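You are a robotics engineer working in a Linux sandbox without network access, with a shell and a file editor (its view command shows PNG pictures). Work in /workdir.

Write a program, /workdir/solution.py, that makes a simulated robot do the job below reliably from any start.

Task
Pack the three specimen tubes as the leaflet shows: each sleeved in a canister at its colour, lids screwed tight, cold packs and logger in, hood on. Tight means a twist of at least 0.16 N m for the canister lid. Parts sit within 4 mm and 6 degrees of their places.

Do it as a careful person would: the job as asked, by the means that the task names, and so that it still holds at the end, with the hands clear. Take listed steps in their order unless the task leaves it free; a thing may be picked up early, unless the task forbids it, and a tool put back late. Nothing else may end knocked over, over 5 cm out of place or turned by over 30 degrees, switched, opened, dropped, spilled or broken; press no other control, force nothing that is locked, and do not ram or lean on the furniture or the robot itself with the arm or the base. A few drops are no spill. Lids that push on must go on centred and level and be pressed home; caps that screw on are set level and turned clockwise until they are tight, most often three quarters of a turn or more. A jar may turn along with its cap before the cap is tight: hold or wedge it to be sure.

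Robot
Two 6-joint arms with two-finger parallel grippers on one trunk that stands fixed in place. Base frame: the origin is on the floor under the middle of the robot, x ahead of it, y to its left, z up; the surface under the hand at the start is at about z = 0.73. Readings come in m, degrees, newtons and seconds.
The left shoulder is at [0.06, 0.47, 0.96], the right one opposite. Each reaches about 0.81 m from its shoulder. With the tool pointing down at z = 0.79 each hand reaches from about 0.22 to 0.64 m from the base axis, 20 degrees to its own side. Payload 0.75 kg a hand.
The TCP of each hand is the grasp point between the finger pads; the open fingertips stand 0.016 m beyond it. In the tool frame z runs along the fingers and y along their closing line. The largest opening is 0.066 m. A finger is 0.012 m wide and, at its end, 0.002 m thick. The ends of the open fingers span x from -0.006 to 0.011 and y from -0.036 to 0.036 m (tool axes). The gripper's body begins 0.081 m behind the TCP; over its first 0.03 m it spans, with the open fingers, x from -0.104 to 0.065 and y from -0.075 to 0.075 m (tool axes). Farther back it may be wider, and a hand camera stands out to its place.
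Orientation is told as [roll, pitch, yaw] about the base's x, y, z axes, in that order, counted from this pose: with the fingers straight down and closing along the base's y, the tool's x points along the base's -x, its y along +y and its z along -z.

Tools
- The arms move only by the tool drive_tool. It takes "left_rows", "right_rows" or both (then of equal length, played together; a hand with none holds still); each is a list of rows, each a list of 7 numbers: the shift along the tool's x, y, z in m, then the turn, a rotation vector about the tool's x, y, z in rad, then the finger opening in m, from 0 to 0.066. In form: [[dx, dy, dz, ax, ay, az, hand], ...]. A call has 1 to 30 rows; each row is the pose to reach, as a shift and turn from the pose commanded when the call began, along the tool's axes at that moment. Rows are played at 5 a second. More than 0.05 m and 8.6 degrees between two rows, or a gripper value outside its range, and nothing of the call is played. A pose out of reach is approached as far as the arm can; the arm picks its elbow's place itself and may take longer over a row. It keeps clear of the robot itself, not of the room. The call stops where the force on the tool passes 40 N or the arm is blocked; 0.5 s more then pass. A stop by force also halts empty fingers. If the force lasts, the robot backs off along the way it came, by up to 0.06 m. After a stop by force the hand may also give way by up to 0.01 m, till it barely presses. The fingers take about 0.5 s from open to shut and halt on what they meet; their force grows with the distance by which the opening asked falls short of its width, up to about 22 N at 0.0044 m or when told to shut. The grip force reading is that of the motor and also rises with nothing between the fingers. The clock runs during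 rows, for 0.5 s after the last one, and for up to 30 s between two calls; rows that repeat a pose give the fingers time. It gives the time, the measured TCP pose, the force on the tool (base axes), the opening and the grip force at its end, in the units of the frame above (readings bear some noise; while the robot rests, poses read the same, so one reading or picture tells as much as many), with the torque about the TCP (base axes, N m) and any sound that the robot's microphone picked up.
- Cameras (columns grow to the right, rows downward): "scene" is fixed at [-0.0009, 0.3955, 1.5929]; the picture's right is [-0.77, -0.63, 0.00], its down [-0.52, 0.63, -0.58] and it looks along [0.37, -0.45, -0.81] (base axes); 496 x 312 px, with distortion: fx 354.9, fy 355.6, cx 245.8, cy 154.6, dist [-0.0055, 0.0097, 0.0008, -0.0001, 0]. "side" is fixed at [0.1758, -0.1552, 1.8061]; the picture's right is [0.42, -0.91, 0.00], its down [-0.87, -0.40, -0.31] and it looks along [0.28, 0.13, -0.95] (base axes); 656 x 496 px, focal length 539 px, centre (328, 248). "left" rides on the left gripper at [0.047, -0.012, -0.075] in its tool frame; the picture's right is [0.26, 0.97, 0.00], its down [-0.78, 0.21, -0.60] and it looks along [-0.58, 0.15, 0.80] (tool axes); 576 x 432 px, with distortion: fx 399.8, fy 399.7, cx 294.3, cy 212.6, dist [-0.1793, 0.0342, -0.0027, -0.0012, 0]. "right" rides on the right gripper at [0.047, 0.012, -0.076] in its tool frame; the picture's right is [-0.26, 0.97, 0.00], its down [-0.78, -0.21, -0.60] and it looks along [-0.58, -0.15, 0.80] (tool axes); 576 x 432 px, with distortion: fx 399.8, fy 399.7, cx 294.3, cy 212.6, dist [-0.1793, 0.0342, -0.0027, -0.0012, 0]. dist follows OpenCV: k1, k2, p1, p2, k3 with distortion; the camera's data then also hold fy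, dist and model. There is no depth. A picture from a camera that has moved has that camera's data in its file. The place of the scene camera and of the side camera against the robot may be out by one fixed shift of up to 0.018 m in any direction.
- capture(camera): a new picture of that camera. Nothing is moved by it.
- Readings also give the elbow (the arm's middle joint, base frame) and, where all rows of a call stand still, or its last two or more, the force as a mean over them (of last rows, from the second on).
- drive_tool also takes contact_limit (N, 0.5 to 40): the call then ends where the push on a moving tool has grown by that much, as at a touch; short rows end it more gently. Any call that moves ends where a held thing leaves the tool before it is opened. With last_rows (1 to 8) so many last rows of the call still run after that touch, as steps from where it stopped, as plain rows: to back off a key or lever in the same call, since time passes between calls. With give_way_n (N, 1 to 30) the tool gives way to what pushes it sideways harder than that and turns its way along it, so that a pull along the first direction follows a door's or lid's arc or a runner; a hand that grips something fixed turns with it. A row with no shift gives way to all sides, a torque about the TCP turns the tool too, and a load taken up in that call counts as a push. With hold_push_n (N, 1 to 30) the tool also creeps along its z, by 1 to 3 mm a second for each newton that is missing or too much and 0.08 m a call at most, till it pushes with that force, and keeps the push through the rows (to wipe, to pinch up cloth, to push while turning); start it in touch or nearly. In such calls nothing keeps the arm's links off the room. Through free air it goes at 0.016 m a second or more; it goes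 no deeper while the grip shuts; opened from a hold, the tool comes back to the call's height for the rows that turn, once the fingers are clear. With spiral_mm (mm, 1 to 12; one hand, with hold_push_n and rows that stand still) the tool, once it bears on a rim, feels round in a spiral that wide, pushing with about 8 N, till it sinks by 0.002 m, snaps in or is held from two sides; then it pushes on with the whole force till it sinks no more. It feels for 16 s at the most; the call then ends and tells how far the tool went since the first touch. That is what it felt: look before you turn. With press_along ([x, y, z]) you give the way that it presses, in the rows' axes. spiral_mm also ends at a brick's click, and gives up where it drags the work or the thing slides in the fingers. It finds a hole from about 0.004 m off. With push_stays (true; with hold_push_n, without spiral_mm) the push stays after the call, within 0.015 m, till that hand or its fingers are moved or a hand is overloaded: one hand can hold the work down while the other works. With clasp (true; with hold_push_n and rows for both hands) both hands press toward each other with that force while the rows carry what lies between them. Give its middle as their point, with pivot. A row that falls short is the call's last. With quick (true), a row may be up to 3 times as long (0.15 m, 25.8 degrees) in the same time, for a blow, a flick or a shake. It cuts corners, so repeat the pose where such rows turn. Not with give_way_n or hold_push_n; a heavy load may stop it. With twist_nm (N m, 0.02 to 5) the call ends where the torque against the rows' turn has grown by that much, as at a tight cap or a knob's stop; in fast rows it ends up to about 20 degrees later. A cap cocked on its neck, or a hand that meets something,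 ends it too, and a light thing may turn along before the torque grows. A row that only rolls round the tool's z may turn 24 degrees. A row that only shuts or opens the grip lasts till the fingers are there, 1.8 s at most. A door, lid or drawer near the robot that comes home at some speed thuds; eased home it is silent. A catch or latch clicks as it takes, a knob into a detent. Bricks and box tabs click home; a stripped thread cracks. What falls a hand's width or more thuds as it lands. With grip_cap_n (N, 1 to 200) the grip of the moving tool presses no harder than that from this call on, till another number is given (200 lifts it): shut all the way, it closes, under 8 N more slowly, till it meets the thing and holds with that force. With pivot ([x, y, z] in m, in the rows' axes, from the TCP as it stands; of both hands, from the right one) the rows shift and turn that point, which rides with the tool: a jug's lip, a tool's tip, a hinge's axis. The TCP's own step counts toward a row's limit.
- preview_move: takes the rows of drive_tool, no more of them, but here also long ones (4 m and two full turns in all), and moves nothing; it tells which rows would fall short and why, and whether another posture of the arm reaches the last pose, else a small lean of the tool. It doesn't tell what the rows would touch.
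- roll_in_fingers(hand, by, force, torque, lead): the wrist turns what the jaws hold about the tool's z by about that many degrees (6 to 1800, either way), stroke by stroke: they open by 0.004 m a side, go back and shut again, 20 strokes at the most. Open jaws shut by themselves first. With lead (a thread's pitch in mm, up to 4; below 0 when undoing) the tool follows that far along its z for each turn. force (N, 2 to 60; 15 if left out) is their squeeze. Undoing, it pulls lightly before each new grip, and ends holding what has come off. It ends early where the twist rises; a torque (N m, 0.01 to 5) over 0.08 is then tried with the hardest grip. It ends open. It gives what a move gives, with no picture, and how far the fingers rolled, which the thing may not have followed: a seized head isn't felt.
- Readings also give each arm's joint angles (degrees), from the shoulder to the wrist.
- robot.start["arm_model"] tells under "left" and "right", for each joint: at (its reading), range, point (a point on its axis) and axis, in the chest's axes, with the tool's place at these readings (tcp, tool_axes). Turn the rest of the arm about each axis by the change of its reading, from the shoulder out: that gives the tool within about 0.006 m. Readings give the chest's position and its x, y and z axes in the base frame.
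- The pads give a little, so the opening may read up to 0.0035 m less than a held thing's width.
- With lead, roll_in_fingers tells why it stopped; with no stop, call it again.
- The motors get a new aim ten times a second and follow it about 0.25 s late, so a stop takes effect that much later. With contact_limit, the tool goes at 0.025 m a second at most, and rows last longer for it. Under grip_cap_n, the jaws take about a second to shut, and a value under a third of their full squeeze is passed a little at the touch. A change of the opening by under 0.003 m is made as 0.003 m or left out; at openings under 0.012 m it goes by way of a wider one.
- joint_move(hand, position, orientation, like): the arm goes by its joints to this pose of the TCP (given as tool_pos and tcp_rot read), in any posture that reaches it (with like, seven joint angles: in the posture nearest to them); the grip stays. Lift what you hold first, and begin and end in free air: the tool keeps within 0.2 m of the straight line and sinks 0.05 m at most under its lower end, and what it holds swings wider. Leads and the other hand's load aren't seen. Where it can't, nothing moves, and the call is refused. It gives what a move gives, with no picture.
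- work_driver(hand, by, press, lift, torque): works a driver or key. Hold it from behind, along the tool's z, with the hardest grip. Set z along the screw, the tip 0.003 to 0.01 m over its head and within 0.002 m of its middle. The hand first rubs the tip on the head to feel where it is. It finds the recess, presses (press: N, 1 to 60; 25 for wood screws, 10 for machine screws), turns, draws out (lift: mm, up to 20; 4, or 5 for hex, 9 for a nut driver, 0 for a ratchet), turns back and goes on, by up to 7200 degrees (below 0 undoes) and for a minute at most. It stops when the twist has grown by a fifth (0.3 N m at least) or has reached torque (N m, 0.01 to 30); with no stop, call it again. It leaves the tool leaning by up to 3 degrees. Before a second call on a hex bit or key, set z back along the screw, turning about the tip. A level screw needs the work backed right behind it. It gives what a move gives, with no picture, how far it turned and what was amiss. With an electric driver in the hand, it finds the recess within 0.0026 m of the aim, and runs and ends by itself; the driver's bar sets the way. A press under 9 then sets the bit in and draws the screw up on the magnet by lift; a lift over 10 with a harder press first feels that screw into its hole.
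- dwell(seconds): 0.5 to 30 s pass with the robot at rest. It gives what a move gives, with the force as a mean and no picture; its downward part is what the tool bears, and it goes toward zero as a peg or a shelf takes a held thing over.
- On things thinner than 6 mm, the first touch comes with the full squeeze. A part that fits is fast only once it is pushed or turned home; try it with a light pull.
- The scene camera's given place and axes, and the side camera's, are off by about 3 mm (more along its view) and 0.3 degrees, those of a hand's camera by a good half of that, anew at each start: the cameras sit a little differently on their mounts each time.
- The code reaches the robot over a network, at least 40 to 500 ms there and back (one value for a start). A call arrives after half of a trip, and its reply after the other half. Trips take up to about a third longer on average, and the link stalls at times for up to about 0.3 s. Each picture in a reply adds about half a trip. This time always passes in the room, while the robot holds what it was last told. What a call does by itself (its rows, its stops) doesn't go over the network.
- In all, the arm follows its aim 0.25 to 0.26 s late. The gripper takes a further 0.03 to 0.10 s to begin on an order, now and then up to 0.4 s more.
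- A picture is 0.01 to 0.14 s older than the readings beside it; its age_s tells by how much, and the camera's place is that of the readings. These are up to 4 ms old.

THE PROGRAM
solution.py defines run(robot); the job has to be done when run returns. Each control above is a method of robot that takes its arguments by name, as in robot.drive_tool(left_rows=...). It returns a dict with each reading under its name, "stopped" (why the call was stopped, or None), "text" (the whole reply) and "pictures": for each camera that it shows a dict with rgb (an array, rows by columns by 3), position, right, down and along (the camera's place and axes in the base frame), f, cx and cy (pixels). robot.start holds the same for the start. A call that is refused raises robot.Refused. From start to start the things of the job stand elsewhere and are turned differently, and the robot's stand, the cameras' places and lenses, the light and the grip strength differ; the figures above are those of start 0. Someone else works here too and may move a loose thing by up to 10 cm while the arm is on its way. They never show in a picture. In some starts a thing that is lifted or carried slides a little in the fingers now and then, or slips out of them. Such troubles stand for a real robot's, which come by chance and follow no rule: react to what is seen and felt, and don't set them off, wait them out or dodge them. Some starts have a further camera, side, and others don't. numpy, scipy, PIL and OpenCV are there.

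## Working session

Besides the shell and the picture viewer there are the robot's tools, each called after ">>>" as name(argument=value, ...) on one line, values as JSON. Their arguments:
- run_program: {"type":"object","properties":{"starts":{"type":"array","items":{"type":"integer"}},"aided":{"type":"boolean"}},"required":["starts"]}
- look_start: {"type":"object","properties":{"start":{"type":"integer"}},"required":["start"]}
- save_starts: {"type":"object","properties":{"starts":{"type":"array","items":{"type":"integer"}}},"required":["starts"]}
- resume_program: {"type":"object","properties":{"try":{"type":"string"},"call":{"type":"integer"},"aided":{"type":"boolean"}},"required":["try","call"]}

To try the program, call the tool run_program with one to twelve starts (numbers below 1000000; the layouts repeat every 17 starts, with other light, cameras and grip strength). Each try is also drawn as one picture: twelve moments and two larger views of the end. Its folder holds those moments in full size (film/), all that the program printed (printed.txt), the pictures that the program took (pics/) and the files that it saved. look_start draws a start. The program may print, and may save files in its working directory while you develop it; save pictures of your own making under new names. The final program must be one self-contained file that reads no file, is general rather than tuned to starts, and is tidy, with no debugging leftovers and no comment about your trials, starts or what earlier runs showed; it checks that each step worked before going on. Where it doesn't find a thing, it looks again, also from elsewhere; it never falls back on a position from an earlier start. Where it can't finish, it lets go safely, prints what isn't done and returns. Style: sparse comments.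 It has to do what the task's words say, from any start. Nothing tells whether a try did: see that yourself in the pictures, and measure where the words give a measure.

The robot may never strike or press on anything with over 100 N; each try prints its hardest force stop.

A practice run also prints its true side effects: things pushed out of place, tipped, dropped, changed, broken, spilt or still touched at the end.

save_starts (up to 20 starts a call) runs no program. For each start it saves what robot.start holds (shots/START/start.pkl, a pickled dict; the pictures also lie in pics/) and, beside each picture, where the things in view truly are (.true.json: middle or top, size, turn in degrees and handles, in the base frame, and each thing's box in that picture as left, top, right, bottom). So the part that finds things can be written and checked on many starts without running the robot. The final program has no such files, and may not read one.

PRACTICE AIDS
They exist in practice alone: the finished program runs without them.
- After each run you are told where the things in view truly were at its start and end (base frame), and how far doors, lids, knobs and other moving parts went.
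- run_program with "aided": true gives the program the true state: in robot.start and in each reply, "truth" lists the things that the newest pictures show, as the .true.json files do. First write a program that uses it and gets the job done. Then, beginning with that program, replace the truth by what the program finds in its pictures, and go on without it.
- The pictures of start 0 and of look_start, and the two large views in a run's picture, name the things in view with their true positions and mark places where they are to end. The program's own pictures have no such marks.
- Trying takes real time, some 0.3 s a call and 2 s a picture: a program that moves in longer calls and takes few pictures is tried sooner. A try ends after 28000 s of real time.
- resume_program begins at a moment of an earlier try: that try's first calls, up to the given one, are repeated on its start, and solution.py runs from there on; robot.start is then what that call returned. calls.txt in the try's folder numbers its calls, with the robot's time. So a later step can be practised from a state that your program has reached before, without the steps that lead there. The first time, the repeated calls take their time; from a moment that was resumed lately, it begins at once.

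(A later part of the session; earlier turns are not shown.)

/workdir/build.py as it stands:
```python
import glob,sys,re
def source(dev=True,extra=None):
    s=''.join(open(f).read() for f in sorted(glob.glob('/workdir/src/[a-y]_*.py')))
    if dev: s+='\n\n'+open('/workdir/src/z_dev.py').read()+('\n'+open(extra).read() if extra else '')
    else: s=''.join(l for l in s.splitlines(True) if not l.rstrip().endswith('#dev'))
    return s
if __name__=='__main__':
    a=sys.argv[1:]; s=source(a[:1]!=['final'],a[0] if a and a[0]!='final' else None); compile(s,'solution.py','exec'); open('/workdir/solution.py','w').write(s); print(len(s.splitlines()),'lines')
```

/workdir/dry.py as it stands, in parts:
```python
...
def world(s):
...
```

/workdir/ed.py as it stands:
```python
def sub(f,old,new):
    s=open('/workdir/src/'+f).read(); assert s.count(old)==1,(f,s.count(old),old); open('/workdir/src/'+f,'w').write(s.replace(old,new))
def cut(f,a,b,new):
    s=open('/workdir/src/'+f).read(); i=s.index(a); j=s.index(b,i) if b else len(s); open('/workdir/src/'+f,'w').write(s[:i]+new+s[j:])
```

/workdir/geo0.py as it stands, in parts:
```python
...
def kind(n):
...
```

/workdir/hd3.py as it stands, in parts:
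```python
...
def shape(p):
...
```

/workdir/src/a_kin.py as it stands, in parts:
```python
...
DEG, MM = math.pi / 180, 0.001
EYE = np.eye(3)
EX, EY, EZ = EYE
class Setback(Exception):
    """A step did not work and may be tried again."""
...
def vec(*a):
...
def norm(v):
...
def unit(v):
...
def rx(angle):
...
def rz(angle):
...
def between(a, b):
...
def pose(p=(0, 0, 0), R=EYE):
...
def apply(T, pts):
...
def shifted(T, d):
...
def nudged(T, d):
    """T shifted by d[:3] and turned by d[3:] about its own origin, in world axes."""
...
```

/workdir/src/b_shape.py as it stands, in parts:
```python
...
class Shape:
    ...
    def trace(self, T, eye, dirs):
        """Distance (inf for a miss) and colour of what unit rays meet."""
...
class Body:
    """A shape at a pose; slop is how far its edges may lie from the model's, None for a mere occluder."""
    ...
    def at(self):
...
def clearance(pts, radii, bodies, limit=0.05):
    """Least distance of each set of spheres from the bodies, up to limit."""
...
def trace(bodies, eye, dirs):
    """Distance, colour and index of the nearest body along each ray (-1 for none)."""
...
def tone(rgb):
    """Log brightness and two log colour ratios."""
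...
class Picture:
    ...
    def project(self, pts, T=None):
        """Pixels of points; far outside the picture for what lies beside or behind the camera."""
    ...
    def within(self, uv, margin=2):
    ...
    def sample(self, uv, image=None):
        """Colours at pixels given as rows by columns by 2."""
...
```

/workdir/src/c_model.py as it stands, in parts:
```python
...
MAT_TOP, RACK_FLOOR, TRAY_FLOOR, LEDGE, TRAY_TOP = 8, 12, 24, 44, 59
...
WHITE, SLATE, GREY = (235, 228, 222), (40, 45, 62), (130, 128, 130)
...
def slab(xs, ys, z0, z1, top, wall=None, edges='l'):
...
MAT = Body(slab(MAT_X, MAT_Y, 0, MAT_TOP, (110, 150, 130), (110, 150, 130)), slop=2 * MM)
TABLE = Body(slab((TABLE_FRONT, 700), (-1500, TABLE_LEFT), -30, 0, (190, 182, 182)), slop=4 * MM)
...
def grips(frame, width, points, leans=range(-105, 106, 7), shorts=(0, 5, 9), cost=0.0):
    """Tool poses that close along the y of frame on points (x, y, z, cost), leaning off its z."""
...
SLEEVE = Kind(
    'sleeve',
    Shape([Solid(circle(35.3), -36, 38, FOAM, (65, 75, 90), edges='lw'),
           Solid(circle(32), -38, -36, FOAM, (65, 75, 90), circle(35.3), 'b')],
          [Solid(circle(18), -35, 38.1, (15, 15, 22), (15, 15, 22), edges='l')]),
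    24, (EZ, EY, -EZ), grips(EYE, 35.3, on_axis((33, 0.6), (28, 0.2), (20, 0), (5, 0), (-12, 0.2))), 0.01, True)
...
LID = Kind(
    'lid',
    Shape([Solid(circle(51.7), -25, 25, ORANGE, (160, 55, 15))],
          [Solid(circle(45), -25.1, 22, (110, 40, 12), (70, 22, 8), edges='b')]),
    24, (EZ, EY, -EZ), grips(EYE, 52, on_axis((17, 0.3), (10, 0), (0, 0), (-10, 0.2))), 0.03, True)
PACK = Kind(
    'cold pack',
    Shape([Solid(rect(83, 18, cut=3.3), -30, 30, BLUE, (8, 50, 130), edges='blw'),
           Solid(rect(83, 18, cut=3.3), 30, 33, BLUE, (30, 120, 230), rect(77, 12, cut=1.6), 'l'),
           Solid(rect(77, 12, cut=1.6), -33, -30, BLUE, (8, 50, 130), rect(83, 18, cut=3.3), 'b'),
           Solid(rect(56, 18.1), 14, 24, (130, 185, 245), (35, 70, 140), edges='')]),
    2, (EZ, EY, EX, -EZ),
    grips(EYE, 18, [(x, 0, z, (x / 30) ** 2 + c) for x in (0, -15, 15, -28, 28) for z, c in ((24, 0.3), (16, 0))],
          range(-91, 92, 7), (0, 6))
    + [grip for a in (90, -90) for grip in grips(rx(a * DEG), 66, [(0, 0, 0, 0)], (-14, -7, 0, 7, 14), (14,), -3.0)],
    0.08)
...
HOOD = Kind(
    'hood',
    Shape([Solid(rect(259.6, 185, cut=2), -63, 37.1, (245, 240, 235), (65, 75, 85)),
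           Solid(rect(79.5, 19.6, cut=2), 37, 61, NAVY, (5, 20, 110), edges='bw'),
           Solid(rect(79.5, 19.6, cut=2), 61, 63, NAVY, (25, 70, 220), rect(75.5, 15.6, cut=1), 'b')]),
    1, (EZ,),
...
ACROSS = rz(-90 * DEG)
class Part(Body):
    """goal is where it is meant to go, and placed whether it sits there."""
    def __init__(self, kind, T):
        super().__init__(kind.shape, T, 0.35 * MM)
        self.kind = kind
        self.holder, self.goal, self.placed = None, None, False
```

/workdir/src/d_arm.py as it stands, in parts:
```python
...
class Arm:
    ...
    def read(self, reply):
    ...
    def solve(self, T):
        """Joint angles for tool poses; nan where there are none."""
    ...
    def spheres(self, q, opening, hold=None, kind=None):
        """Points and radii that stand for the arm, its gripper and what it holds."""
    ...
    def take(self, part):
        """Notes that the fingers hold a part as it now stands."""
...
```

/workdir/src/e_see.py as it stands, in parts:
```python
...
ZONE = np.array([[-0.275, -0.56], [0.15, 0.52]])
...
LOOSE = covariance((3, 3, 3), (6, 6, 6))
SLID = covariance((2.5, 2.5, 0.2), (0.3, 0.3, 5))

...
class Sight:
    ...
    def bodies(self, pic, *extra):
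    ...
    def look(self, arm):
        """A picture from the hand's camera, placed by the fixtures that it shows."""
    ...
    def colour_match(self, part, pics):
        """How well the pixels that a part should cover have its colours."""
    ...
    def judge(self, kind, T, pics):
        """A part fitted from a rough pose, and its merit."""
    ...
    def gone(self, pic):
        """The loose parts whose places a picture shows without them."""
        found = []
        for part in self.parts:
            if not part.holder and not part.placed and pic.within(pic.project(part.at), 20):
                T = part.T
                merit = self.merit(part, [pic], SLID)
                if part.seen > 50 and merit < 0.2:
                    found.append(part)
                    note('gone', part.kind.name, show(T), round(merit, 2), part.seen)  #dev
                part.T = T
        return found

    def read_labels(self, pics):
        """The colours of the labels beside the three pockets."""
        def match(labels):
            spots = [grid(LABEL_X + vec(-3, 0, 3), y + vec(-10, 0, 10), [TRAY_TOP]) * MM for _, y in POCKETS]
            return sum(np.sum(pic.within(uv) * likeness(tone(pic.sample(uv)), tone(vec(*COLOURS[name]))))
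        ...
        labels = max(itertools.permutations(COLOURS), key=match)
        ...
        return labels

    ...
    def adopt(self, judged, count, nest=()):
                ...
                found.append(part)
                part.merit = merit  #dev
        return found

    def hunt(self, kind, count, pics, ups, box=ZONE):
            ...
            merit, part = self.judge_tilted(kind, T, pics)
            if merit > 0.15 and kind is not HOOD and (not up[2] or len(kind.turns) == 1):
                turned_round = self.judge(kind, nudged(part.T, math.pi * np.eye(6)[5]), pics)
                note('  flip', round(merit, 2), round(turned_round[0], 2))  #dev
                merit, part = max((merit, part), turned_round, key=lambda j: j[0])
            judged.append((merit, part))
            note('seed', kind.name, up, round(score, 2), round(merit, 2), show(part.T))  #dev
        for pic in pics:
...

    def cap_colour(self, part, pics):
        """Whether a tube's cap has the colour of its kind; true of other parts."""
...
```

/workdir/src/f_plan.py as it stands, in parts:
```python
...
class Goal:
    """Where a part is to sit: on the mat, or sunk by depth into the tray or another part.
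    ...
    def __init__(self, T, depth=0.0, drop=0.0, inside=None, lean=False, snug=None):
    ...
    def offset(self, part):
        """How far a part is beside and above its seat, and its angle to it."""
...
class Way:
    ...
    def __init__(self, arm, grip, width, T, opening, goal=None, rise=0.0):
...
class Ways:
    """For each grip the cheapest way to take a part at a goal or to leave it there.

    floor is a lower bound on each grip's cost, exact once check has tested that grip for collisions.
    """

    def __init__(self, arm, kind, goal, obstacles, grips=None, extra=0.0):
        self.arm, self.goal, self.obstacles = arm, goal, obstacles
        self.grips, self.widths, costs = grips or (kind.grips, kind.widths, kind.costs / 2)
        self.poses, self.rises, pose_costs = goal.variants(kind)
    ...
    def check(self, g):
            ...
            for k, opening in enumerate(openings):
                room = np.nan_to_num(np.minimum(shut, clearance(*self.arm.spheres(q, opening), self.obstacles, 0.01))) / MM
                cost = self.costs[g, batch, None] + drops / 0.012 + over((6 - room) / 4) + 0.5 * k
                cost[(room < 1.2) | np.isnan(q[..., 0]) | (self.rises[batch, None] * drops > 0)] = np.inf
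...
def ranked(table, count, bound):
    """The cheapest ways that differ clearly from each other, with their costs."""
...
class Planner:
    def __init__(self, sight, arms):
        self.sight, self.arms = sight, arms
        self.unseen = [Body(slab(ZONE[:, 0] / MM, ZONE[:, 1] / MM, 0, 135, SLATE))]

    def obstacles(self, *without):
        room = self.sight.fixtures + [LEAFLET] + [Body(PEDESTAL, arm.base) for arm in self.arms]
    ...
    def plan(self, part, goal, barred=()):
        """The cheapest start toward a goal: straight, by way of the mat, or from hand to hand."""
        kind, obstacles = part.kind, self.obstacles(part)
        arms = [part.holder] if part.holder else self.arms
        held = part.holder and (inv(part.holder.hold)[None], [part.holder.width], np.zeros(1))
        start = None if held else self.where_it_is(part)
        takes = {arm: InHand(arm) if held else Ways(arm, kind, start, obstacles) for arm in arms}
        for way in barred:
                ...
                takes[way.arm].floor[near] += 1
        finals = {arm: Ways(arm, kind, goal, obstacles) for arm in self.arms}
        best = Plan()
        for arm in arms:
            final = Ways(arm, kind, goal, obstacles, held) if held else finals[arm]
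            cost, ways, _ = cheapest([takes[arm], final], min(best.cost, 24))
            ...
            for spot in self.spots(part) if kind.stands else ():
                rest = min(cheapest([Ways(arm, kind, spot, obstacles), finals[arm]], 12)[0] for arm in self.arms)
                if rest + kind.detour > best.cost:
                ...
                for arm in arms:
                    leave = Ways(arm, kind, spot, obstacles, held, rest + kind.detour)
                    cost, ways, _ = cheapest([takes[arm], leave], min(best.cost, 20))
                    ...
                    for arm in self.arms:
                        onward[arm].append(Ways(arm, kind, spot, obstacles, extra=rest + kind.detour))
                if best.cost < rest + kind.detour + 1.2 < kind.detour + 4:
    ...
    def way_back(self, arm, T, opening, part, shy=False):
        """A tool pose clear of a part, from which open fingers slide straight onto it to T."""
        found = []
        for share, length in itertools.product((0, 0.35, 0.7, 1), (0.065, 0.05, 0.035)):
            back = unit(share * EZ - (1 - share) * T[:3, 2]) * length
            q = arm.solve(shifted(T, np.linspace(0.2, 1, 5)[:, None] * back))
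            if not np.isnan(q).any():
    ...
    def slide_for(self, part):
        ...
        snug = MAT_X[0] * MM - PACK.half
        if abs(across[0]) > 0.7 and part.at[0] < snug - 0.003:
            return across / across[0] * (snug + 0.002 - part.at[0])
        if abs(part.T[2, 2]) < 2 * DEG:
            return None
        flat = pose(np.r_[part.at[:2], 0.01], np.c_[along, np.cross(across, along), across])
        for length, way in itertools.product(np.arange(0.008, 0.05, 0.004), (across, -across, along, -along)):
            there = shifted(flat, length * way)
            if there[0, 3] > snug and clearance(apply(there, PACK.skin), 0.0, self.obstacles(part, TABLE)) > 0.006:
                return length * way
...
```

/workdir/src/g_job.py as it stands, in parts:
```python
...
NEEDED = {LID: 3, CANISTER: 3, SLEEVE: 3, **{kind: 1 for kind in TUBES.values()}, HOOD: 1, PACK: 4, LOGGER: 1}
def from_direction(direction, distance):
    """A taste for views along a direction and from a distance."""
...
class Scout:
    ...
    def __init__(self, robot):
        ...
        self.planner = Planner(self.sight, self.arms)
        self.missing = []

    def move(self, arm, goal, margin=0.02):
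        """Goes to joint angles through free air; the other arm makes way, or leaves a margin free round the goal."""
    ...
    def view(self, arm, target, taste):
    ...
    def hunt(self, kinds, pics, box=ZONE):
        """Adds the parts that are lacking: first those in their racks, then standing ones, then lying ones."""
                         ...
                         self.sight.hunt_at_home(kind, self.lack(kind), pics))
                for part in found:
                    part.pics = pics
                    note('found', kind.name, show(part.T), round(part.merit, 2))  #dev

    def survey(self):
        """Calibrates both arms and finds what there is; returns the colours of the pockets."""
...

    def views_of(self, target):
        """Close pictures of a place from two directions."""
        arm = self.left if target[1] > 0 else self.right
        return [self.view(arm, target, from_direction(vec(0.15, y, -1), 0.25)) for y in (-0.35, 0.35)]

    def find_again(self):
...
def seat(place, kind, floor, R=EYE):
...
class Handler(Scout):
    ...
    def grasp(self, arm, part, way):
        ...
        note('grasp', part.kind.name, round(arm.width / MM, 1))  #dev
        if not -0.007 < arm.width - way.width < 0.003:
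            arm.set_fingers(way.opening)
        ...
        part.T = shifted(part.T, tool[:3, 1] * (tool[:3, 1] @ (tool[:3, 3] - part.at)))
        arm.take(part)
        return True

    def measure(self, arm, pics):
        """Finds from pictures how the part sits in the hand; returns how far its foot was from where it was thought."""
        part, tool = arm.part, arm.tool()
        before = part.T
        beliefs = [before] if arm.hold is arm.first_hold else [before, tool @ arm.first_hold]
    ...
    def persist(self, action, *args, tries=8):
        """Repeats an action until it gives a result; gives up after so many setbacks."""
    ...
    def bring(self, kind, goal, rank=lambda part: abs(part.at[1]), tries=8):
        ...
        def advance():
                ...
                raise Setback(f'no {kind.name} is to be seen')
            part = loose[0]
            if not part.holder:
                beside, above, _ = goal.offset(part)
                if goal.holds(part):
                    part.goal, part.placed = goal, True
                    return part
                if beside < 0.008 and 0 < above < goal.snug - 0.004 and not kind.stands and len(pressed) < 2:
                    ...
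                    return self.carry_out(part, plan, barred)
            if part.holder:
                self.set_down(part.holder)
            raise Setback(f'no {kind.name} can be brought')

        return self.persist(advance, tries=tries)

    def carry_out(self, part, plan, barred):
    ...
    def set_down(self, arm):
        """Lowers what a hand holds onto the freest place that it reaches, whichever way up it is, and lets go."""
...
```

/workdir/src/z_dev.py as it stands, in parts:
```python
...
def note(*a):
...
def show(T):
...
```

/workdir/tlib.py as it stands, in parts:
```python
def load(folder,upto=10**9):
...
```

```bash
cd /workdir && export OMP_NUM_THREADS=1 && cat > q3.py <<'E'
import sys; sys.argv=sys.argv[:1]
exec(open('dry.py').read())
import pickle
KINDS={k.name:k for k in NEEDED}
def restore(f,s):
    D=pickle.load(open(f,'rb')); S,A=world(s); S.parts=[]
    for n,T,pl in D['parts']: p=Part(KINDS[n],T); p.placed=pl; S.parts.append(p)
    for a,(b,bi,m) in zip(A,D['arms']): a.base,a.bias,a.mount=b,bi,m
    P=Planner(S,A); P.unseen=[]; return S,A,P
E
cat > q4.py <<'E'
exec(open('q3.py').read())
for tag,(S,A,P) in (('real',restore('s28.pkl',11)),('ideal',(lambda S,A:(S,A,Planner(S,A)))(restore('s28.pkl',11)[0],world(11)[1]))):
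  P.unseen=[]; print(tag,[a.base[:3,3] for a in A])
  goal=Goal(seat((57,63), PACK, TRAY_FLOOR, ACROSS), 0.035, 0.024, S.tray, lean=True)
  for a in A:
    w=Ways(a,PACK,goal,P.obstacles()); fin=np.isfinite(w.costs); print(a.name,'finite',fin.sum(),fin.any(1).sum())
    g,v=np.nonzero(fin); res=[]
    for k in range(len(g)):
        T=shifted(w.poses[v[k]],(0.024 if w.rises[v[k]]==0 else 0)*EZ)@w.grips[g[k]]; q=a.solve(T)
        if np.isnan(q).any(): continue
        pts,rad=a.spheres(q,w.widths[g[k]]+.007); rs=[(clearance(pts,rad,[b],.02),i) for i,b in enumerate(P.obstacles())]; r,i=min(rs)
        b=P.obstacles()[i]; res.append((round(float(r/MM),1),getattr(getattr(b,'kind',0),'name',i),round(between(T[:3,2],-EZ)/DEG),round(w.rises[v[k]]/MM),round(between(w.poses[v[k]][:3,2],EZ)/DEG),round(float(w.costs[g[k],v[k]]),1)))
        if len(res)>1500: break
    print(sorted(res,key=lambda r:-r[0])[:8])
E
time python q4.py
```

```text
real [array([-0.5 ,  0.54,  0.23]), array([-0.5 , -0.4 ,  0.23])]
left finite 53 39
[(-1.0, 'lid', 57, 23, 11, 16.0), (-1.1, 'lid', 64, 23, 11, 16.6), (-1.7, 'lid', 64, 24, 13, 16.7), (-1.9, 'lid', 64, 23, 11, 16.0), (-2.1, 'lid', 57, 23, 11, 12.8), (-2.5, 'lid', 64, 24, 13, 16.1), (-2.7, 'lid', 57, 23, 11, 15.8), (-2.7, 'lid', 50, 23, 11, 16.6)]
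right finite 208 105
[(-8.3, 'lid', 37, 24, 13, 18.3), (-8.4, 'lid', 44, 24, 13, 19.5), (-8.8, 'lid', 49, 19, 7, 15.0), (-10.5, 'lid', 56, 19, 7, 12.9), (-11.1, 'lid', 50, 22, 9, 9.2), (-11.1, 'lid', 43, 22, 9, 15.4), (-11.3, 'lid', 63, 22, 9, 11.9), (-11.3, 'lid', 43, 22, 9, 12.7)]
ideal [array([-0.5 ,  0.54,  0.23]), array([-0.5 , -0.4 ,  0.23])]
left finite 92 57
[(0.1, 'lid', 64, 23, 11, 16.6), (-0.2, 'lid', 56, 22, 9, 13.8), (-0.7, 'lid', 64, 23, 11, 16.0), (-1.0, 'lid', 57, 23, 11, 12.4), (-1.1, 'lid', 64, 23, 11, 13.3), (-1.7, 'lid', 56, 22, 9, 13.8), (-1.7, 'lid', 64, 24, 13, 13.9), (-1.9, 'lid', 64, 23, 11, 13.0)]
right finite 216 107
[(-8.3, 'lid', 37, 24, 13, 18.5), (-8.4, 'lid', 44, 24, 13, 19.3), (-8.8, 'lid', 49, 19, 7, 14.1), (-9.6, 'lid', 63, 19, 7, 14.7), (-10.5, 'lid', 56, 19, 7, 12.1), (-11.1, 'lid', 50, 22, 9, 9.1), (-11.1, 'lid', 43, 22, 9, 14.9), (-11.3, 'lid', 63, 22, 9, 11.4)]
real	0m1.472s
user	0m1.380s
sys	0m0.069s
```

```bash
cd /workdir && export OMP_NUM_THREADS=1 && grep -h -A14 'put cold pack.*(5[0-9]\.[0-9] 6\|put cold pack.*(4' runs/013_start3[23]/notes.txt | grep 'put\|down to\|left cold' | cut -c1-120; grep -h 'put cold' runs/0{09,11,12,13}*/notes.txt | grep -v 'tilt 0.0)' | cut -c1-120
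cat > q4.py <<'E'
exec(open('q3.py').read())
S,A,P=restore('s28.pkl',11)
goal=Goal(seat((57,63), PACK, TRAY_FLOOR, ACROSS), 0.035, 0.024, S.tray, lean=True)
for pts in ([(28,24)],[(33,24)],[(33,27)],[(36,22)],[(36,27)],[(34,16)],[(34,8)]):
  G=grips(EYE,18,[(s*x,0,z,0) for x,z in pts for s in(1,-1)],range(-91,92,7),(0,3,6)); G=list(map(np.array,zip(*G)))
  for a in A[:1]:
    w=Ways(a,PACK,goal,P.obstacles(),G); out=[]
    for c,x in ranked(w,4,60):
        T=x.T@x.grip; q=a.solve(T); out.append((round(float(c),1),round(between(T[:3,2],-EZ)/DEG),round(x.rise/MM),round(between(x.T[:3,2],EZ)/DEG),round(x.opening/MM),round(q[2]/DEG),round(clearance(*a.spheres(q,x.opening),P.obstacles())/MM,1)))
    print(pts,a.name,out)
E
python q4.py | sed 's/np.float64//g'
```

```text
put cold pack left 2 (53.9 63.0 76.2 | yaw 90.0 tilt 7.0) rise 19 tilt 57
  down to 22 miss [-0.8   0.04 -0.76] [ 4.6 -2.   0.1] None
  down to 19 miss [-0.53  0.52 -3.67] [-2.9  1.3 -0.6] None
put cold pack left 2 (53.9 63.0 76.2 | yaw 90.0 tilt 7.0) rise 19 tilt 59
  down to 22 miss [-0.57 -1.2  -1.18] [-5.4  1.6 -0.7] None
put cold pack left 2 (52.7 63.0 78.4 | yaw -90.0 tilt 9.0) rise 22 tilt 50
put cold pack left 2 (53.9 63.0 76.2 | yaw 90.0 tilt 7.0) rise 19 tilt 49
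put cold pack left 2 (55.9 63.0 72.0 | yaw -90.0 tilt 3.0) rise 15 tilt 58
put cold pack left 2 (53.9 63.0 76.2 | yaw 90.0 tilt 7.0) rise 19 tilt 57
put cold pack right 2 (55.9 -63.0 72.0 | yaw -90.0 tilt 3.0) rise 15 tilt 42
put cold pack left 2 (53.9 63.0 76.2 | yaw 90.0 tilt 7.0) rise 19 tilt 59
put cold pack right 2 (55.9 -63.0 72.0 | yaw -90.0 tilt 3.0) rise 15 tilt 42
put cold pack right 2 (-58.8 -63.0 72.1 | yaw -90.0 tilt 5.0) rise 15 tilt 5
[(28, 24)] left []
[(33, 24)] left [(15.6, 64, 23, 11, 25, -51, (1.2)), (15.8, 64, 23, 11, 25, -51, (1.8)), (20.2, 50, 22, 9, 25, -61, (1.6))]
[(33, 27)] left [(14.9, 64, 23, 11, 25, -50, (1.3)), (15.7, 56, 22, 9, 25, -56, (1.5)), (18.8, 50, 22, 9, 25, -60, (1.3))]
[(36, 22)] left [(11.8, 57, 23, 11, 25, -51, (3.0)), (12.1, 57, 23, 11, 25, -51, (2.2)), (19.1, 71, 24, 13, 25, -48, (2.5))]
[(36, 27)] left [(11.3, 57, 23, 11, 25, -50, (2.3)), (11.7, 57, 23, 11, 25, -50, (1.5)), (17.2, 71, 24, 13, 25, -47, (1.6)), (18.0, 71, 24, 13, 25, -47, (1.6))]
[(34, 16)] left [(14.2, 50, 23, 11, 25, -55, (1.4)), (14.4, 57, 23, 11, 25, -53, (1.7)), (16.0, 64, 24, 13, 25, -48, (1.8))]
[(34, 8)] left [(14.4, 57, 24, 13, 25, -50, (2.3)), (14.7, 57, 24, 13, 25, -50, (1.3))]
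```

```bash
cd /workdir && cat src/b_shape.py | sed -n 1,309p | grep -n "def \|^class " ; grep -n -A8 "^def tone" src/b_shape.py; python - <<'E'
import glob,re,collections,numpy as np
D=collections.defaultdict(list)
for f in glob.glob('runs/009*/notes.txt')+glob.glob('runs/01[123]*/notes.txt'):
    for l in open(f):
        m=re.match(r'measure (.*) ([12]) ([\d.]+) (\d+) ',l)
        if m: D['m',m[1].split()[-1],m[2]].append((float(m[3]),f[5:-10]))
        m=re.match(r'found (.*) \(.*\) ([\d.]+)',l)
        if m: D['f',m[1].split()[-1],''].append((float(m[2]),f[5:-10]))
        m=re.match(r'pick (.*) (left|right) ([\d.]+)',l)
        if m: D['p',m[1].split()[-1],''].append((float(m[3]),f[5:-10]))
for k in sorted(D):
    v=sorted(D[k]); print(k,len(v),'med',v[len(v)//2][0],'p10',v[len(v)//10][0],' '.join('%.2f:%s'%(a,b.replace('_start','/')) for a,b in v[:6]))
E
```

```text
5:def rect(lx, ly, x=0.0, y=0.0, cut=0.0):
14:def circle(d, x=0.0, y=0.0):
19:class Solid:
22:    def __init__(self, low, z0, z1, top, wall=None, high=None, edges='blw'):
36:    def span(self, eye, dirs):
45:    def distance(self, pts):
54:    def lines(self, eye):
72:class Shape:
75:    def __init__(self, solids, holes=()):
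83:    def trace(self, T, eye, dirs):
108:    def lines(self, T, eye):
114:class Body:
117:    def __init__(self, shape, T=pose(), slop=None):
121:    def at(self):
125:def clearance(pts, radii, bodies, limit=0.05):
137:def trace(bodies, eye, dirs):
155:def tone(rgb):
160:class Picture:
161:    def __init__(self, data):
172:    def bend(self, xy):
180:    def project(self, pts, T=None):
188:    def rays(self, uv):
196:    def within(self, uv, margin=2):
200:    def sample(self, uv, image=None):
207:class Outline:
213:    def __init__(self, pic, bodies, chosen, pitch=5.0, lenient=False):
250:    def __len__(self):
253:    def keep(self, mask):
257:    def search(self, pic, reach):
278:    def pull(self, at, spread):
285:    def rates(self, pic, centre):
291:def align(terms, prior, offset, doubt):
155:def tone(rgb):
156-    """Log brightness and two log colour ratios."""
157-    return np.log(np.maximum(rgb, 0) + 20.0) @ TONE_AXES.T
158-
159-
160-class Picture:
161-    def __init__(self, data):
162-        self.rgb = np.ascontiguousarray(data['rgb'], np.uint8)
163-        self.h, self.w = self.rgb.shape[:2]
('f', 'canister', '') 87 med 0.58 p10 0.47 0.41:012/15 0.42:013/32 0.44:009/7 0.44:011/1 0.45:009/1 0.45:009/7
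('f', 'hood', '') 28 med 0.65 p10 0.56 0.45:012/9 0.56:009/13 0.56:013/20 0.59:013/21 0.60:013/31 0.61:011/15
('f', 'lid', '') 89 med 0.57 p10 0.48 0.39:013/19 0.39:013/19 0.41:009/0 0.45:011/1 0.46:009/0 0.46:013/19
('f', 'logger', '') 28 med 0.58 p10 0.52 0.42:013/23 0.50:009/7 0.52:013/28 0.53:013/20 0.54:011/1 0.54:012/8
('f', 'pack', '') 126 med 0.62 p10 0.52 0.39:011/15 0.44:012/9 0.47:012/9 0.48:009/10 0.48:012/9 0.48:013/31
('f', 'sleeve', '') 84 med 0.59 p10 0.5 0.39:009/4 0.42:013/25 0.42:013/29 0.44:012/8 0.46:011/8 0.46:013/21
('f', 'tube', '') 84 med 0.64 p10 0.55 0.41:013/25 0.49:013/25 0.51:013/20 0.52:009/0 0.52:009/7 0.53:013/23
('m', 'canister', '1') 83 med 0.46 p10 0.35 0.22:013/32 0.27:013/19 0.27:013/28 0.32:009/0 0.33:009/1 0.33:013/32
('m', 'canister', '2') 58 med 0.43 p10 0.35 0.32:013/25 0.32:013/28 0.33:013/28 0.34:009/1 0.34:013/19 0.35:009/1
('m', 'hood', '1') 18 med 0.42 p10 0.27 0.24:013/31 0.27:011/14 0.28:012/14 0.29:011/5 0.29:012/5 0.31:012/9
('m', 'hood', '2') 37 med 0.52 p10 0.46 0.38:013/31 0.41:013/31 0.43:011/2 0.46:012/14 0.46:013/23 0.48:012/5
('m', 'lid', '1') 41 med 0.63 p10 0.5 0.14:013/19 0.43:009/1 0.47:013/32 0.48:013/25 0.50:009/1 0.52:013/23
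('m', 'lid', '2') 47 med 0.6 p10 0.25 0.21:013/19 0.24:013/19 0.25:013/19 0.25:013/19 0.25:013/19 0.26:013/19
('m', 'logger', '1') 10 med 0.64 p10 0.49 0.44:013/31 0.49:013/33 0.62:013/29 0.64:009/10 0.64:009/7 0.64:013/32
('m', 'logger', '2') 13 med 0.62 p10 0.43 0.37:013/31 0.43:013/33 0.48:013/33 0.48:013/33 0.52:013/33 0.57:013/29
('m', 'pack', '1') 59 med 0.59 p10 0.34 0.15:013/31 0.26:009/0 0.27:009/10 0.32:013/21 0.32:013/25 0.34:013/32
('m', 'pack', '2') 138 med 0.63 p10 0.5 0.19:013/31 0.20:013/31 0.21:013/31 0.34:012/1 0.42:013/23 0.42:013/23
('m', 'sleeve', '1') 71 med 0.53 p10 0.36 0.30:009/1 0.30:009/1 0.32:013/32 0.33:013/20 0.33:013/20 0.34:009/0
('m', 'sleeve', '2') 56 med 0.59 p10 0.45 0.33:009/1 0.42:013/19 0.43:013/20 0.43:013/20 0.44:009/0 0.45:013/20
('m', 'tube', '1') 45 med 0.63 p10 0.52 0.46:009/0 0.48:013/25 0.48:013/31 0.51:013/33 0.52:009/1 0.54:013/20
('m', 'tube', '2') 103 med 0.58 p10 0.54 0.49:009/1 0.49:013/20 0.52:009/7 0.52:013/20 0.53:009/0 0.53:009/10
('p', 'canister', '') 66 med 0.65 p10 0.48 0.04:013/33 0.06:013/23 0.45:013/32 0.45:013/32 0.46:009/1 0.47:013/21
('p', 'hood', '') 50 med 0.69 p10 0.65 0.56:009/0 0.60:009/7 0.61:013/21 0.64:011/2 0.65:009/10 0.65:009/13
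('p', 'lid', '') 47 med 0.74 p10 0.19 0.00:013/31 0.01:013/21 0.09:013/19 0.18:013/19 0.19:013/19 0.34:013/19
('p', 'logger', '') 10 med 0.65 p10 0.54 0.53:013/33 0.54:013/31 0.61:013/23 0.63:009/0 0.63:013/21 0.65:009/7
('p', 'pack', '') 71 med 0.68 p10 0.54 0.38:013/25 0.40:009/10 0.46:013/21 0.47:013/29 0.48:013/23 0.50:009/0
('p', 'sleeve', '') 58 med 0.69 p10 0.55 0.43:009/1 0.44:009/0 0.52:009/0 0.52:013/32 0.53:013/33 0.55:013/20
('p', 'tube', '') 46 med 0.73 p10 0.7 0.59:009/1 0.59:013/25 0.68:013/33 0.69:013/25 0.70:009/1 0.70:013/19
```

```bash
cd /workdir && export OMP_NUM_THREADS=1 && python - <<'E'
from ed import *
# A: the way onto a part stays square to the closing line
sub('f_plan.py',"""        found = []
        for share, length in itertools.product((0, 0.35, 0.7, 1), (0.065, 0.05, 0.035)):
            back = unit(share * EZ - (1 - share) * T[:3, 2]) * length
""","""        found, up = [], unit(EZ - T[2, 1] * T[:3, 1])
        for share, length in itertools.product((0, 0.35, 0.7, 1), (0.065, 0.05, 0.035)):
            back = unit(share * up - (1 - share) * T[:3, 2]) * length
""")
# C: corner grips
sub('c_model.py',"""    grips(EYE, 18, [(x, 0, z, (x / 30) ** 2 + c) for x in (0, -15, 15, -28, 28) for z, c in ((24, 0.3), (16, 0))],
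          range(-91, 92, 7), (0, 6))
""","""    grips(EYE, 18, [(x, 0, z, (x / 30) ** 2 + c) for x in (0, -15, 15, -28, 28) for z, c in ((24, 0.3), (16, 0))]
          + [(x, 0, 25, 3.0) for x in (-36, 36)], range(-91, 92, 7), (0, 6))
""")
sub('e_see.py',"""    def read_labels(self, pics):""","""    def hollowness(self, part, pics, end):
        \"\"\"How much darker the middle of an end face is than its rim, in each picture that shows the face.\"\"\"
        inner, outer = part.shape.holes[0].half[0], part.shape.hi[0]
        ways = rz(np.arange(16) * 22.5 * DEG)[:, :, 0]
        pts = apply(part.T, np.vstack([0.5 * inner * ways, (inner + outer) / 2 * ways]) + end * part.kind.half * EZ)
        found = []
        for pic in pics:
            rays, uv = pts - pic.T[:3, 3], pic.project(pts)
            clear = trace(self.bodies(pic, part), pic.T[:3, 3], unit(rays))[0] > norm(rays) - 0.004
            seen = (pic.within(uv) & clear).reshape(2, -1)
            if -end * unit(rays[0]) @ part.T[:3, 2] > 0.3 and seen.sum(1).min() > 7:
                light = tone(pic.sample(uv[None])[0])[:, 0].reshape(2, -1)
                found.append(np.median(light[1, seen[1]]) - np.median(light[0, seen[0]]))
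        return found

    def read_labels(self, pics):""")
E
cat > q5.py <<'E'
import build,dev,sys,re,glob; exec(build.source()); exec(open('tlib.py').read())
for f in sys.argv[1:]:
    N=open(f+'/notes.txt').read().split('STEP canisters')[0]; upto=int(re.findall(r'#(\d+)',N)[-1])
    S,A,P,o,truth=load(f,upto); pics=P['left']
    for m in re.finditer(r'found (sleeve|lid) \((\S+) (\S+) (\S+) \| yaw (\S+) tilt (\S+)\) (\S+)',N):
        x,y,z,yaw,tilt,mer=map(float,m.groups()[1:])
        if 3<tilt<80: continue
        p=Part(KINDS[m[1]],pose(vec(x,y,z)*MM,rz(yaw*DEG)@rx(tilt*DEG))); S.parts.append(p)
        print(f[5:],m[1],tilt,mer,[np.round(S.hollowness(p,pics,e),2).tolist() for e in(1,-1)])
E
python q5.py runs/013_start{20,21,25} > a.txt & python q5.py runs/013_start{29,32} runs/009_start4 > b.txt; wait; cat a.txt b.txt
```

```text
013_start20 lid 0.0 0.58 [[-0.01, -0.02], []]
013_start20 lid 0.1 0.57 [[0.02, -0.04, -0.01], []]
013_start20 lid 0.1 0.56 [[-0.02, -0.02], []]
013_start20 sleeve 0.1 0.59 [[1.62, 1.69, 2.03], []]
013_start20 sleeve 0.1 0.55 [[1.54, 1.88, 2.01], []]
013_start20 sleeve 90.0 0.58 [[], []]
013_start21 lid 0.2 0.65 [[-0.03, -0.02, -0.06], []]
013_start21 lid 0.0 0.57 [[-0.05, -0.05, -0.04], []]
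013_start21 lid 0.1 0.56 [[-0.03, -0.03, -0.01], []]
013_start21 sleeve 0.0 0.64 [[1.53, 1.58, 1.78, 2.14], []]
013_start21 sleeve 0.0 0.6 [[1.56, 2.0], []]
013_start21 sleeve 90.0 0.46 [[], [0.02]]
013_start25 lid 0.1 0.57 [[-0.06, 0.01, -0.11, -0.06, 0.04, -0.04, 0.1, -0.07, -0.03], []]
013_start25 lid 0.1 0.55 [[-0.01, -0.08, -0.05, -0.05, -0.04, -0.05, 0.28, 0.07], []]
013_start25 sleeve 0.0 0.67 [[1.47, 1.59, 2.17, 2.25, 1.82, 2.18, 1.16, 2.17, 1.58, 1.95, 1.69], []]
013_start25 sleeve 0.1 0.49 [[1.69, 1.99, 1.92, 1.79, 1.55, 1.73, 2.07], []]
013_start25 sleeve 90.0 0.42 [[], [0.29, 0.27, 0.3, -0.13]]
013_start25 lid 0.2 0.63 [[-0.05, 0.24, -0.05, -0.04, -0.01, -0.04], []]
013_start29 lid 0.1 0.63 [[0.04, -0.02, -0.04], []]
013_start29 lid 0.1 0.63 [[-0.05, -0.01, -0.04, -0.01], []]
013_start29 lid 0.0 0.54 [[-0.02, -0.05], []]
013_start29 sleeve 0.0 0.56 [[1.58, 1.37], []]
013_start29 sleeve 0.0 0.54 [[1.52, 1.6, 1.51, 1.92], []]
013_start29 sleeve 90.0 0.42 [[], []]
013_start32 lid 0.2 0.66 [[-0.06, -0.03, -0.04, -0.04, -0.01, 0.04, -0.01, -0.02, -0.02, 0.05, -0.05, -0.01], []]
013_start32 lid 2.6 0.57 [[-0.03, -0.04, -0.11, -0.05, -0.04, 0.04, -0.04, -0.12, 0.02, -0.09], []]
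013_start32 lid 0.1 0.53 [[-0.04, -0.06, -0.05, -0.03, -0.03, -0.05, -0.03, 0.08], []]
013_start32 sleeve 0.0 0.6 [[1.57, 2.18, 1.37, 1.61, 1.57, 1.41, 1.47, 1.73, 1.49, 1.53], []]
013_start32 sleeve 0.0 0.57 [[1.56, 1.65, 1.65, 1.94, 1.62, 1.99, 1.71, 1.52, 1.48, 1.54, 1.78], []]
013_start32 sleeve 0.1 0.56 [[1.54, 1.99, 1.47, 1.33, 1.8, 1.47, 1.48, 1.3, 1.52, 1.46, 2.27], []]
009_start4 lid 0.1 0.72 [[-0.02, -0.04, -0.01, -0.05, -0.02, 0.09, -0.04], []]
009_start4 lid 0.1 0.58 [[-0.04, -0.03, -0.02, -0.04], []]
009_start4 lid 0.2 0.57 [[0.04, -0.06, -0.02, -0.05, -0.06], []]
009_start4 sleeve 0.0 0.67 [[1.49, 1.62, 1.57, 2.11, 1.89, 1.58, 1.32], []]
009_start4 sleeve 0.0 0.61 [[1.54, 2.0, 1.76, 1.5], []]
009_start4 sleeve 90.0 0.39 [[], [0.07]]
```

```bash
cd /workdir && export OMP_NUM_THREADS=1 && grep -n "hollowness\|found, up" src/*.py && python - <<'E'
from ed import *
sub('e_see.py',"""    def read_labels(self, pics):""","""    def orient(self, part, pics):
        \"\"\"Turns a sleeve or lid end for end if its opening shows at the other end; returns whether an end shows.\"\"\"
        mouth = np.sign(part.shape.holes[0].middle[2])
        ends = [self.hollowness(part, pics, end) for end in (mouth, -mouth)]
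        note('orient', part.kind.name, show(part.T), [np.round(e, 2) for e in ends])  #dev
        right, wrong = (np.median(found) - HOLLOW if found else 0.0 for found in ends)
        if wrong > right:
            part.T = part.T @ pose(R=rx(math.pi))
        return abs(wrong - right) > 0.15

    def read_labels(self, pics):""")
sub('e_see.py',"""SLID = covariance""","""HOLLOW = 0.4
SLID = covariance""")
sub('e_see.py',"""            if merit > 0.15 and kind is not HOOD and (not up[2] or len(kind.turns) == 1):
                turned_round = self.judge(kind, nudged(part.T, math.pi * np.eye(6)[5]), pics)
                note('  flip', round(merit, 2), round(turned_round[0], 2))  #dev
                merit, part = max((merit, part), turned_round, key=lambda j: j[0])
""","""            if merit > 0.15 and kind is not HOOD and (not up[2] or len(kind.turns) == 1):
                turns = [self.judge(kind, nudged(part.T, angle * DEG * np.eye(6)[5]), pics)
                         for angle in ((90, 180, 270) if kind is LID else (180,))]
                note('  flip', round(merit, 2), [round(m, 2) for m, _ in turns])  #dev
                merit, part = max((merit, part), *turns, key=lambda j: j[0])
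""")
sub('e_see.py',"""                found.append(part)
                part.merit = merit  #dev
""","""                found.append(part)
                part.vague = merit < 0.45 or (part.kind in (SLEEVE, LID) and part.T[2, 2] < 0.9)
                part.merit = merit  #dev
""")
sub('c_model.py',"""    \"\"\"goal is where it is meant to go, and placed whether it sits there.\"\"\"""","""    \"\"\"goal is where it is meant to go, placed whether it sits there, and vague whether it needs a closer look.\"\"\"""")
sub('c_model.py',"self.holder, self.goal, self.placed = None, None, False","self.holder, self.goal, self.placed, self.vague = None, None, False, False")
sub('g_job.py',"""                for part in found:
                    part.pics = pics
                    note('found', kind.name, show(part.T), round(part.merit, 2))  #dev
""","""                for part in found:
                    note('found', kind.name, show(part.T), round(part.merit, 2))  #dev
                    if kind in (SLEEVE, LID):
                        self.sight.orient(part, pics)
""")
sub('g_job.py',"""    def views_of(self, target):
        \"\"\"Close pictures of a place from two directions.\"\"\"
        arm = self.left if target[1] > 0 else self.right
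        return [self.view(arm, target, from_direction(vec(0.15, y, -1), 0.25)) for y in (-0.35, 0.35)]
""","""    def views_of(self, target, slant=vec(0, 0.35, 0)):
        \"\"\"Close pictures of a place from two directions.\"\"\"
        arm = self.left if target[1] > 0 else self.right
        return [self.view(arm, target, from_direction(vec(0.15, 0, -1) + way, 0.25)) for way in (-slant, slant)]

    def inspect(self, part):
        \"\"\"Makes sure of how a part lies from close by, and from both ends if it is on its side.\"\"\"
        kind, pics = part.kind, []
        for _ in range(2):
            axis = part.T[:3, 2]
            pics += self.views_of(part.at, axis * (1, 1, 0)) if abs(axis[2]) < 0.7 else self.views_of(part.at)
            self.sight.parts.remove(part)
            part = self.sight.reconsider(part, pics)
            note('inspect', kind.name, part and (show(part.T), round(part.merit, 2)))  #dev
            if not part:
                return
            sure = kind not in (SLEEVE, LID) or self.sight.orient(part, pics)
            if sure and abs(axis @ part.T[:3, 2]) > 0.8:
                break
        part.vague = False
""")
sub('e_see.py',"""    def cap_colour(self, part, pics):""","""    def reconsider(self, part, pics):
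        \"\"\"Adds a part again as it best fits new pictures, whichever way up that is; None if they do not show it.\"\"\"
        kind = part.kind
        rivals = self.hunt(kind, 1, pics, kind.ups, part.at[:2] + [[-0.03], [0.03]])
        self.parts = [p for p in self.parts if p not in rivals]
        merit = self.merit(part, pics, LOOSE) * self.colour_match(part, pics) ** 0.35
        note('  reconsider', round(merit, 2), [(show(p.T), round(p.merit, 2)) for p in rivals])  #dev
        nest = [p for p in self.parts if p.placed and p.kind is not kind]
        return next(iter(self.adopt([(merit + 0.05, part)] + [(p.merit, p) for p in rivals], 1, nest)), None)

    def cap_colour(self, part, pics):""")
sub('e_see.py',"""                part.vague = merit < 0.45 or (part.kind in (SLEEVE, LID) and part.T[2, 2] < 0.9)
                part.merit = merit  #dev
""","""                part.merit = merit
                part.vague = merit < 0.45 or (part.kind in (SLEEVE, LID) and part.T[2, 2] < 0.9)
""")
sub('c_model.py',"self.holder, self.goal, self.placed, self.vague = None, None, False, False","self.holder, self.goal, self.placed = None, None, False\n        self.merit, self.seen, self.vague = 0.0, 0, False")
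# bring: inspect first; slack grows when no plan is found
sub('g_job.py',"""            part = loose[0]
            if not part.holder:
                beside, above, _ = goal.offset(part)
""","""            part = loose[0]
            if not part.holder:
                for vague in (p for p in loose if p.vague):
                    return self.inspect(vague)
                beside, above, _ = goal.offset(part)
""")
sub('g_job.py',"""            if part.holder:
                self.set_down(part.holder)
            raise Setback(f'no {kind.name} can be brought')

        return self.persist(advance, tries=tries)
""","""            self.planner.slack += 0.0015
            if part.holder and self.planner.slack > 0.002:
                self.set_down(part.holder)
            raise Setback(f'no {kind.name} can be brought')

        self.planner.slack, self.misgrips = 0.0, 0
        return self.persist(advance, tries=tries)
""")
sub('g_job.py',"""        self.missing = []

    def move(""","""        self.missing, self.misgrips = [], 0

    def move(""")
sub('g_job.py',"if not -0.007 < arm.width - way.width < 0.003:","if not -0.005 < arm.width - way.width < 0.003:")
sub('g_job.py',"""        arm.take(part)
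        return norm(apply(part.T - before, -part.kind.half * EZ))
""","""        arm.take(part)
        if merit < (0.28 if len(pics) > 1 else 0.19) and part.seen > 60 and part.kind is not HOOD and self.misgrips < 2:
            self.misgrips += 1
            self.set_down(arm)
            raise Setback(f'the {part.kind.name} did not sit in the fingers as it should')
        return norm(apply(part.T - before, -part.kind.half * EZ))
""")
sub('f_plan.py',"""    def __init__(self, arm, kind, goal, obstacles, grips=None, extra=0.0):
        self.arm, self.goal, self.obstacles = arm, goal, obstacles
""","""    def __init__(self, arm, kind, goal, obstacles, slack, grips=None, extra=0.0):
        self.arm, self.goal, self.obstacles, self.slack = arm, goal, obstacles, slack
""")
sub('f_plan.py',"""                room = np.nan_to_num(np.minimum(shut, clearance(*self.arm.spheres(q, opening), self.obstacles, 0.01))) / MM
""","""                room = np.minimum(shut, clearance(*self.arm.spheres(q, opening), self.obstacles, 0.01))
                room = np.nan_to_num(room + self.slack) / MM
""")
sub('f_plan.py',"""    floor is a lower bound on each grip's cost, exact once check has tested that grip for collisions.
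""","""    floor is a lower bound on each grip's cost, exact once check has tested that grip for collisions.
    slack is how much closer than usual the fingers may come to other things.
""")
sub('f_plan.py',"""        self.unseen = [Body(slab(ZONE[:, 0] / MM, ZONE[:, 1] / MM, 0, 135, SLATE))]
""","""        self.unseen = [Body(slab(ZONE[:, 0] / MM, ZONE[:, 1] / MM, 0, 135, SLATE))]
        self.slack = 0.0
""")
sub('f_plan.py',"""        kind, obstacles = part.kind, self.obstacles(part)
        arms = [part.holder]""","""        kind = part.kind
        table = functools.partial(Ways, kind=kind, obstacles=self.obstacles(part), slack=min(self.slack, 0.004))
        arms = [part.holder]""")
s=open('src/f_plan.py').read()
import re
s=s.replace("Ways(arm, kind, start, obstacles)","table(arm, goal=start)").replace("Ways(arm, kind, goal, obstacles, held)","table(arm, goal=goal, grips=held)").replace("Ways(arm, kind, goal, obstacles)","table(arm, goal=goal)")
s=s.replace("Ways(arm, kind, spot, obstacles, held, rest + kind.detour)","table(arm, goal=spot, grips=held, extra=rest + kind.detour)").replace("Ways(arm, kind, spot, obstacles, extra=rest + kind.detour)","table(arm, goal=spot, extra=rest + kind.detour)").replace("Ways(arm, kind, spot, obstacles)","table(arm, goal=spot)")
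open('src/f_plan.py','w').write(s)
# D: flat packs
sub('f_plan.py',"""        if abs(across[0]) > 0.7 and part.at[0] < snug - 0.003:
            return across / across[0] * (snug + 0.002 - part.at[0])
        if abs(part.T[2, 2]) < 2 * DEG:
            return None
""","""        if abs(across[0]) > 0.7 and part.at[0] < snug - 0.003:
            return across / across[0] * (snug + 0.002 - part.at[0])
        level = between(np.abs(part.T[:3, 1]), EZ) < 2 * DEG and part.at[2] < 0.011
        if level and (part.at[0] < snug + 0.004 or clearance(apply(part.T, PACK.skin), 0.0, [MAT]) > 0.004):
            return None
""")
sub('f_plan.py',"self.obstacles(part, TABLE)) > 0.006:","self.obstacles(part, TABLE)) > 0.008:")
E
grep -n "table(\|Ways(" src/f_plan.py; sed -n 72,153p src/b_shape.py
```

```text
src/e_see.py:230:    def hollowness(self, part, pics, end):
src/f_plan.py:361:        found, up = [], unit(EZ - T[2, 1] * T[:3, 1])
214:        takes = {arm: InHand(arm) if held else table(arm, goal=start) for arm in arms}
220:        finals = {arm: table(arm, goal=goal) for arm in self.arms}
223:            final = table(arm, goal=goal, grips=held) if held else finals[arm]
229:                rest = min(cheapest([table(arm, goal=spot), finals[arm]], 12)[0] for arm in self.arms)
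233:                    leave = table(arm, goal=spot, grips=held, extra=rest + kind.detour)
238:                        onward[arm].append(table(arm, goal=spot, extra=rest + kind.detour))
class Shape:
    """Solids less holes."""

    def __init__(self, solids, holes=()):
        self.solids, self.holes = list(solids), list(holes)
        self.corners = np.vstack([s.corners for s in self.solids])
        self.lo, self.hi = self.corners.min(0), self.corners.max(0)
        self.middle = (self.lo + self.hi) / 2
        self.radius = norm(self.corners - self.middle).max()
        self.round = any(s.round for s in self.solids)

    def trace(self, T, eye, dirs):
        """Distance (inf for a miss) and colour of what unit rays meet."""
        far, colour = np.full(len(dirs), np.inf), np.zeros((len(dirs), 3))
        eye, dirs = (eye - T[:3, 3]) @ T[:3, :3], dirs @ T[:3, :3]
        safe = np.where(np.abs(dirs) < 1e-9, 1e-9, dirs)
        a, b = (self.lo - eye) / safe, (self.hi - eye) / safe
        rays = np.flatnonzero(np.maximum(a, b).min(1) > np.maximum(np.minimum(a, b).max(1), 0))
        if not len(rays):
            return far, colour
        parts, n = self.solids + self.holes, len(self.solids)
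        enter, leave, first, last = map(np.array, zip(*(s.span(eye, dirs[rays]) for s in parts)))
        t = np.vstack([enter[:n], leave[n:]])
        good = (enter < leave) & (t > 0.004)
        if self.holes:
            inside = (enter[None] < t[:, None] + 1e-6) & (t[:, None] + 1e-6 < leave[None])
            good &= inside[:, :n].any(1) & ~inside[:, n:].any(1)
        t = np.where(good, t, np.inf)
        best = t.argmin(0)
        far[rays] = t.min(0)
        for k in np.unique(best):
            m, s = best == k, parts[k]
            up = (s.normals[first[k, m]] if k < n else -s.normals[last[k, m]]) @ T[2, :3]
            colour[rays[m]] = s.wall + np.clip(up, -0.3, 1)[:, None] * (s.top - s.wall)
        return far, colour

    def lines(self, T, eye):
        eye = (eye - T[:3, 3]) @ T[:3, :3]
        found = [g for s in self.solids + self.holes for g in s.lines(eye)]
        return apply(T, np.vstack(found)) if found else np.zeros((0, 2, 3))


class Body:
    """A shape at a pose; slop is how far its edges may lie from the model's, None for a mere occluder."""

    def __init__(self, shape, T=pose(), slop=None):
        self.shape, self.T, self.slop = shape, T, slop

    @property
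    def at(self):
        return self.T[:3, 3]


def clearance(pts, radii, bodies, limit=0.05):
    """Least distance of each set of spheres from the bodies, up to limit."""
    least = np.full(pts.shape[:-1], limit)
    for body in bodies:
        local = (pts - body.T[:3, 3]) @ body.T[:3, :3]
        near = np.maximum(body.shape.lo - local, local - body.shape.hi).max(-1) - radii < limit
        if near.any():
            d = np.min([solid.distance(local[near]) for solid in body.shape.solids], 0)
            least[near] = np.minimum(least[near], d - np.broadcast_to(radii, near.shape)[near])
    return least.min(-1)


def trace(bodies, eye, dirs):
    """Distance, colour and index of the nearest body along each ray (-1 for none)."""
    far, colour, who = np.full(len(dirs), np.inf), np.zeros((len(dirs), 3)), np.full(len(dirs), -1)
    for k, body in enumerate(bodies):
        to = apply(body.T, body.shape.middle) - eye
        rays = np.flatnonzero(to @ to - np.maximum(dirs @ to, 0) ** 2 < body.shape.radius ** 2)
        if len(rays):
            t, c = body.shape.trace(body.T, eye, dirs[rays])
            m = t < far[rays]
            far[rays[m]], colour[rays[m]], who[rays[m]] = t[m], c[m], k
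    return far, colour, who


# ---------------------------------------------------------------- pictures

TONE_AXES = np.array([[1 / 3, 1 / 3, 1 / 3], [1.0, -1.0, 0.0], [0.5, 0.5, -1.0]])
```

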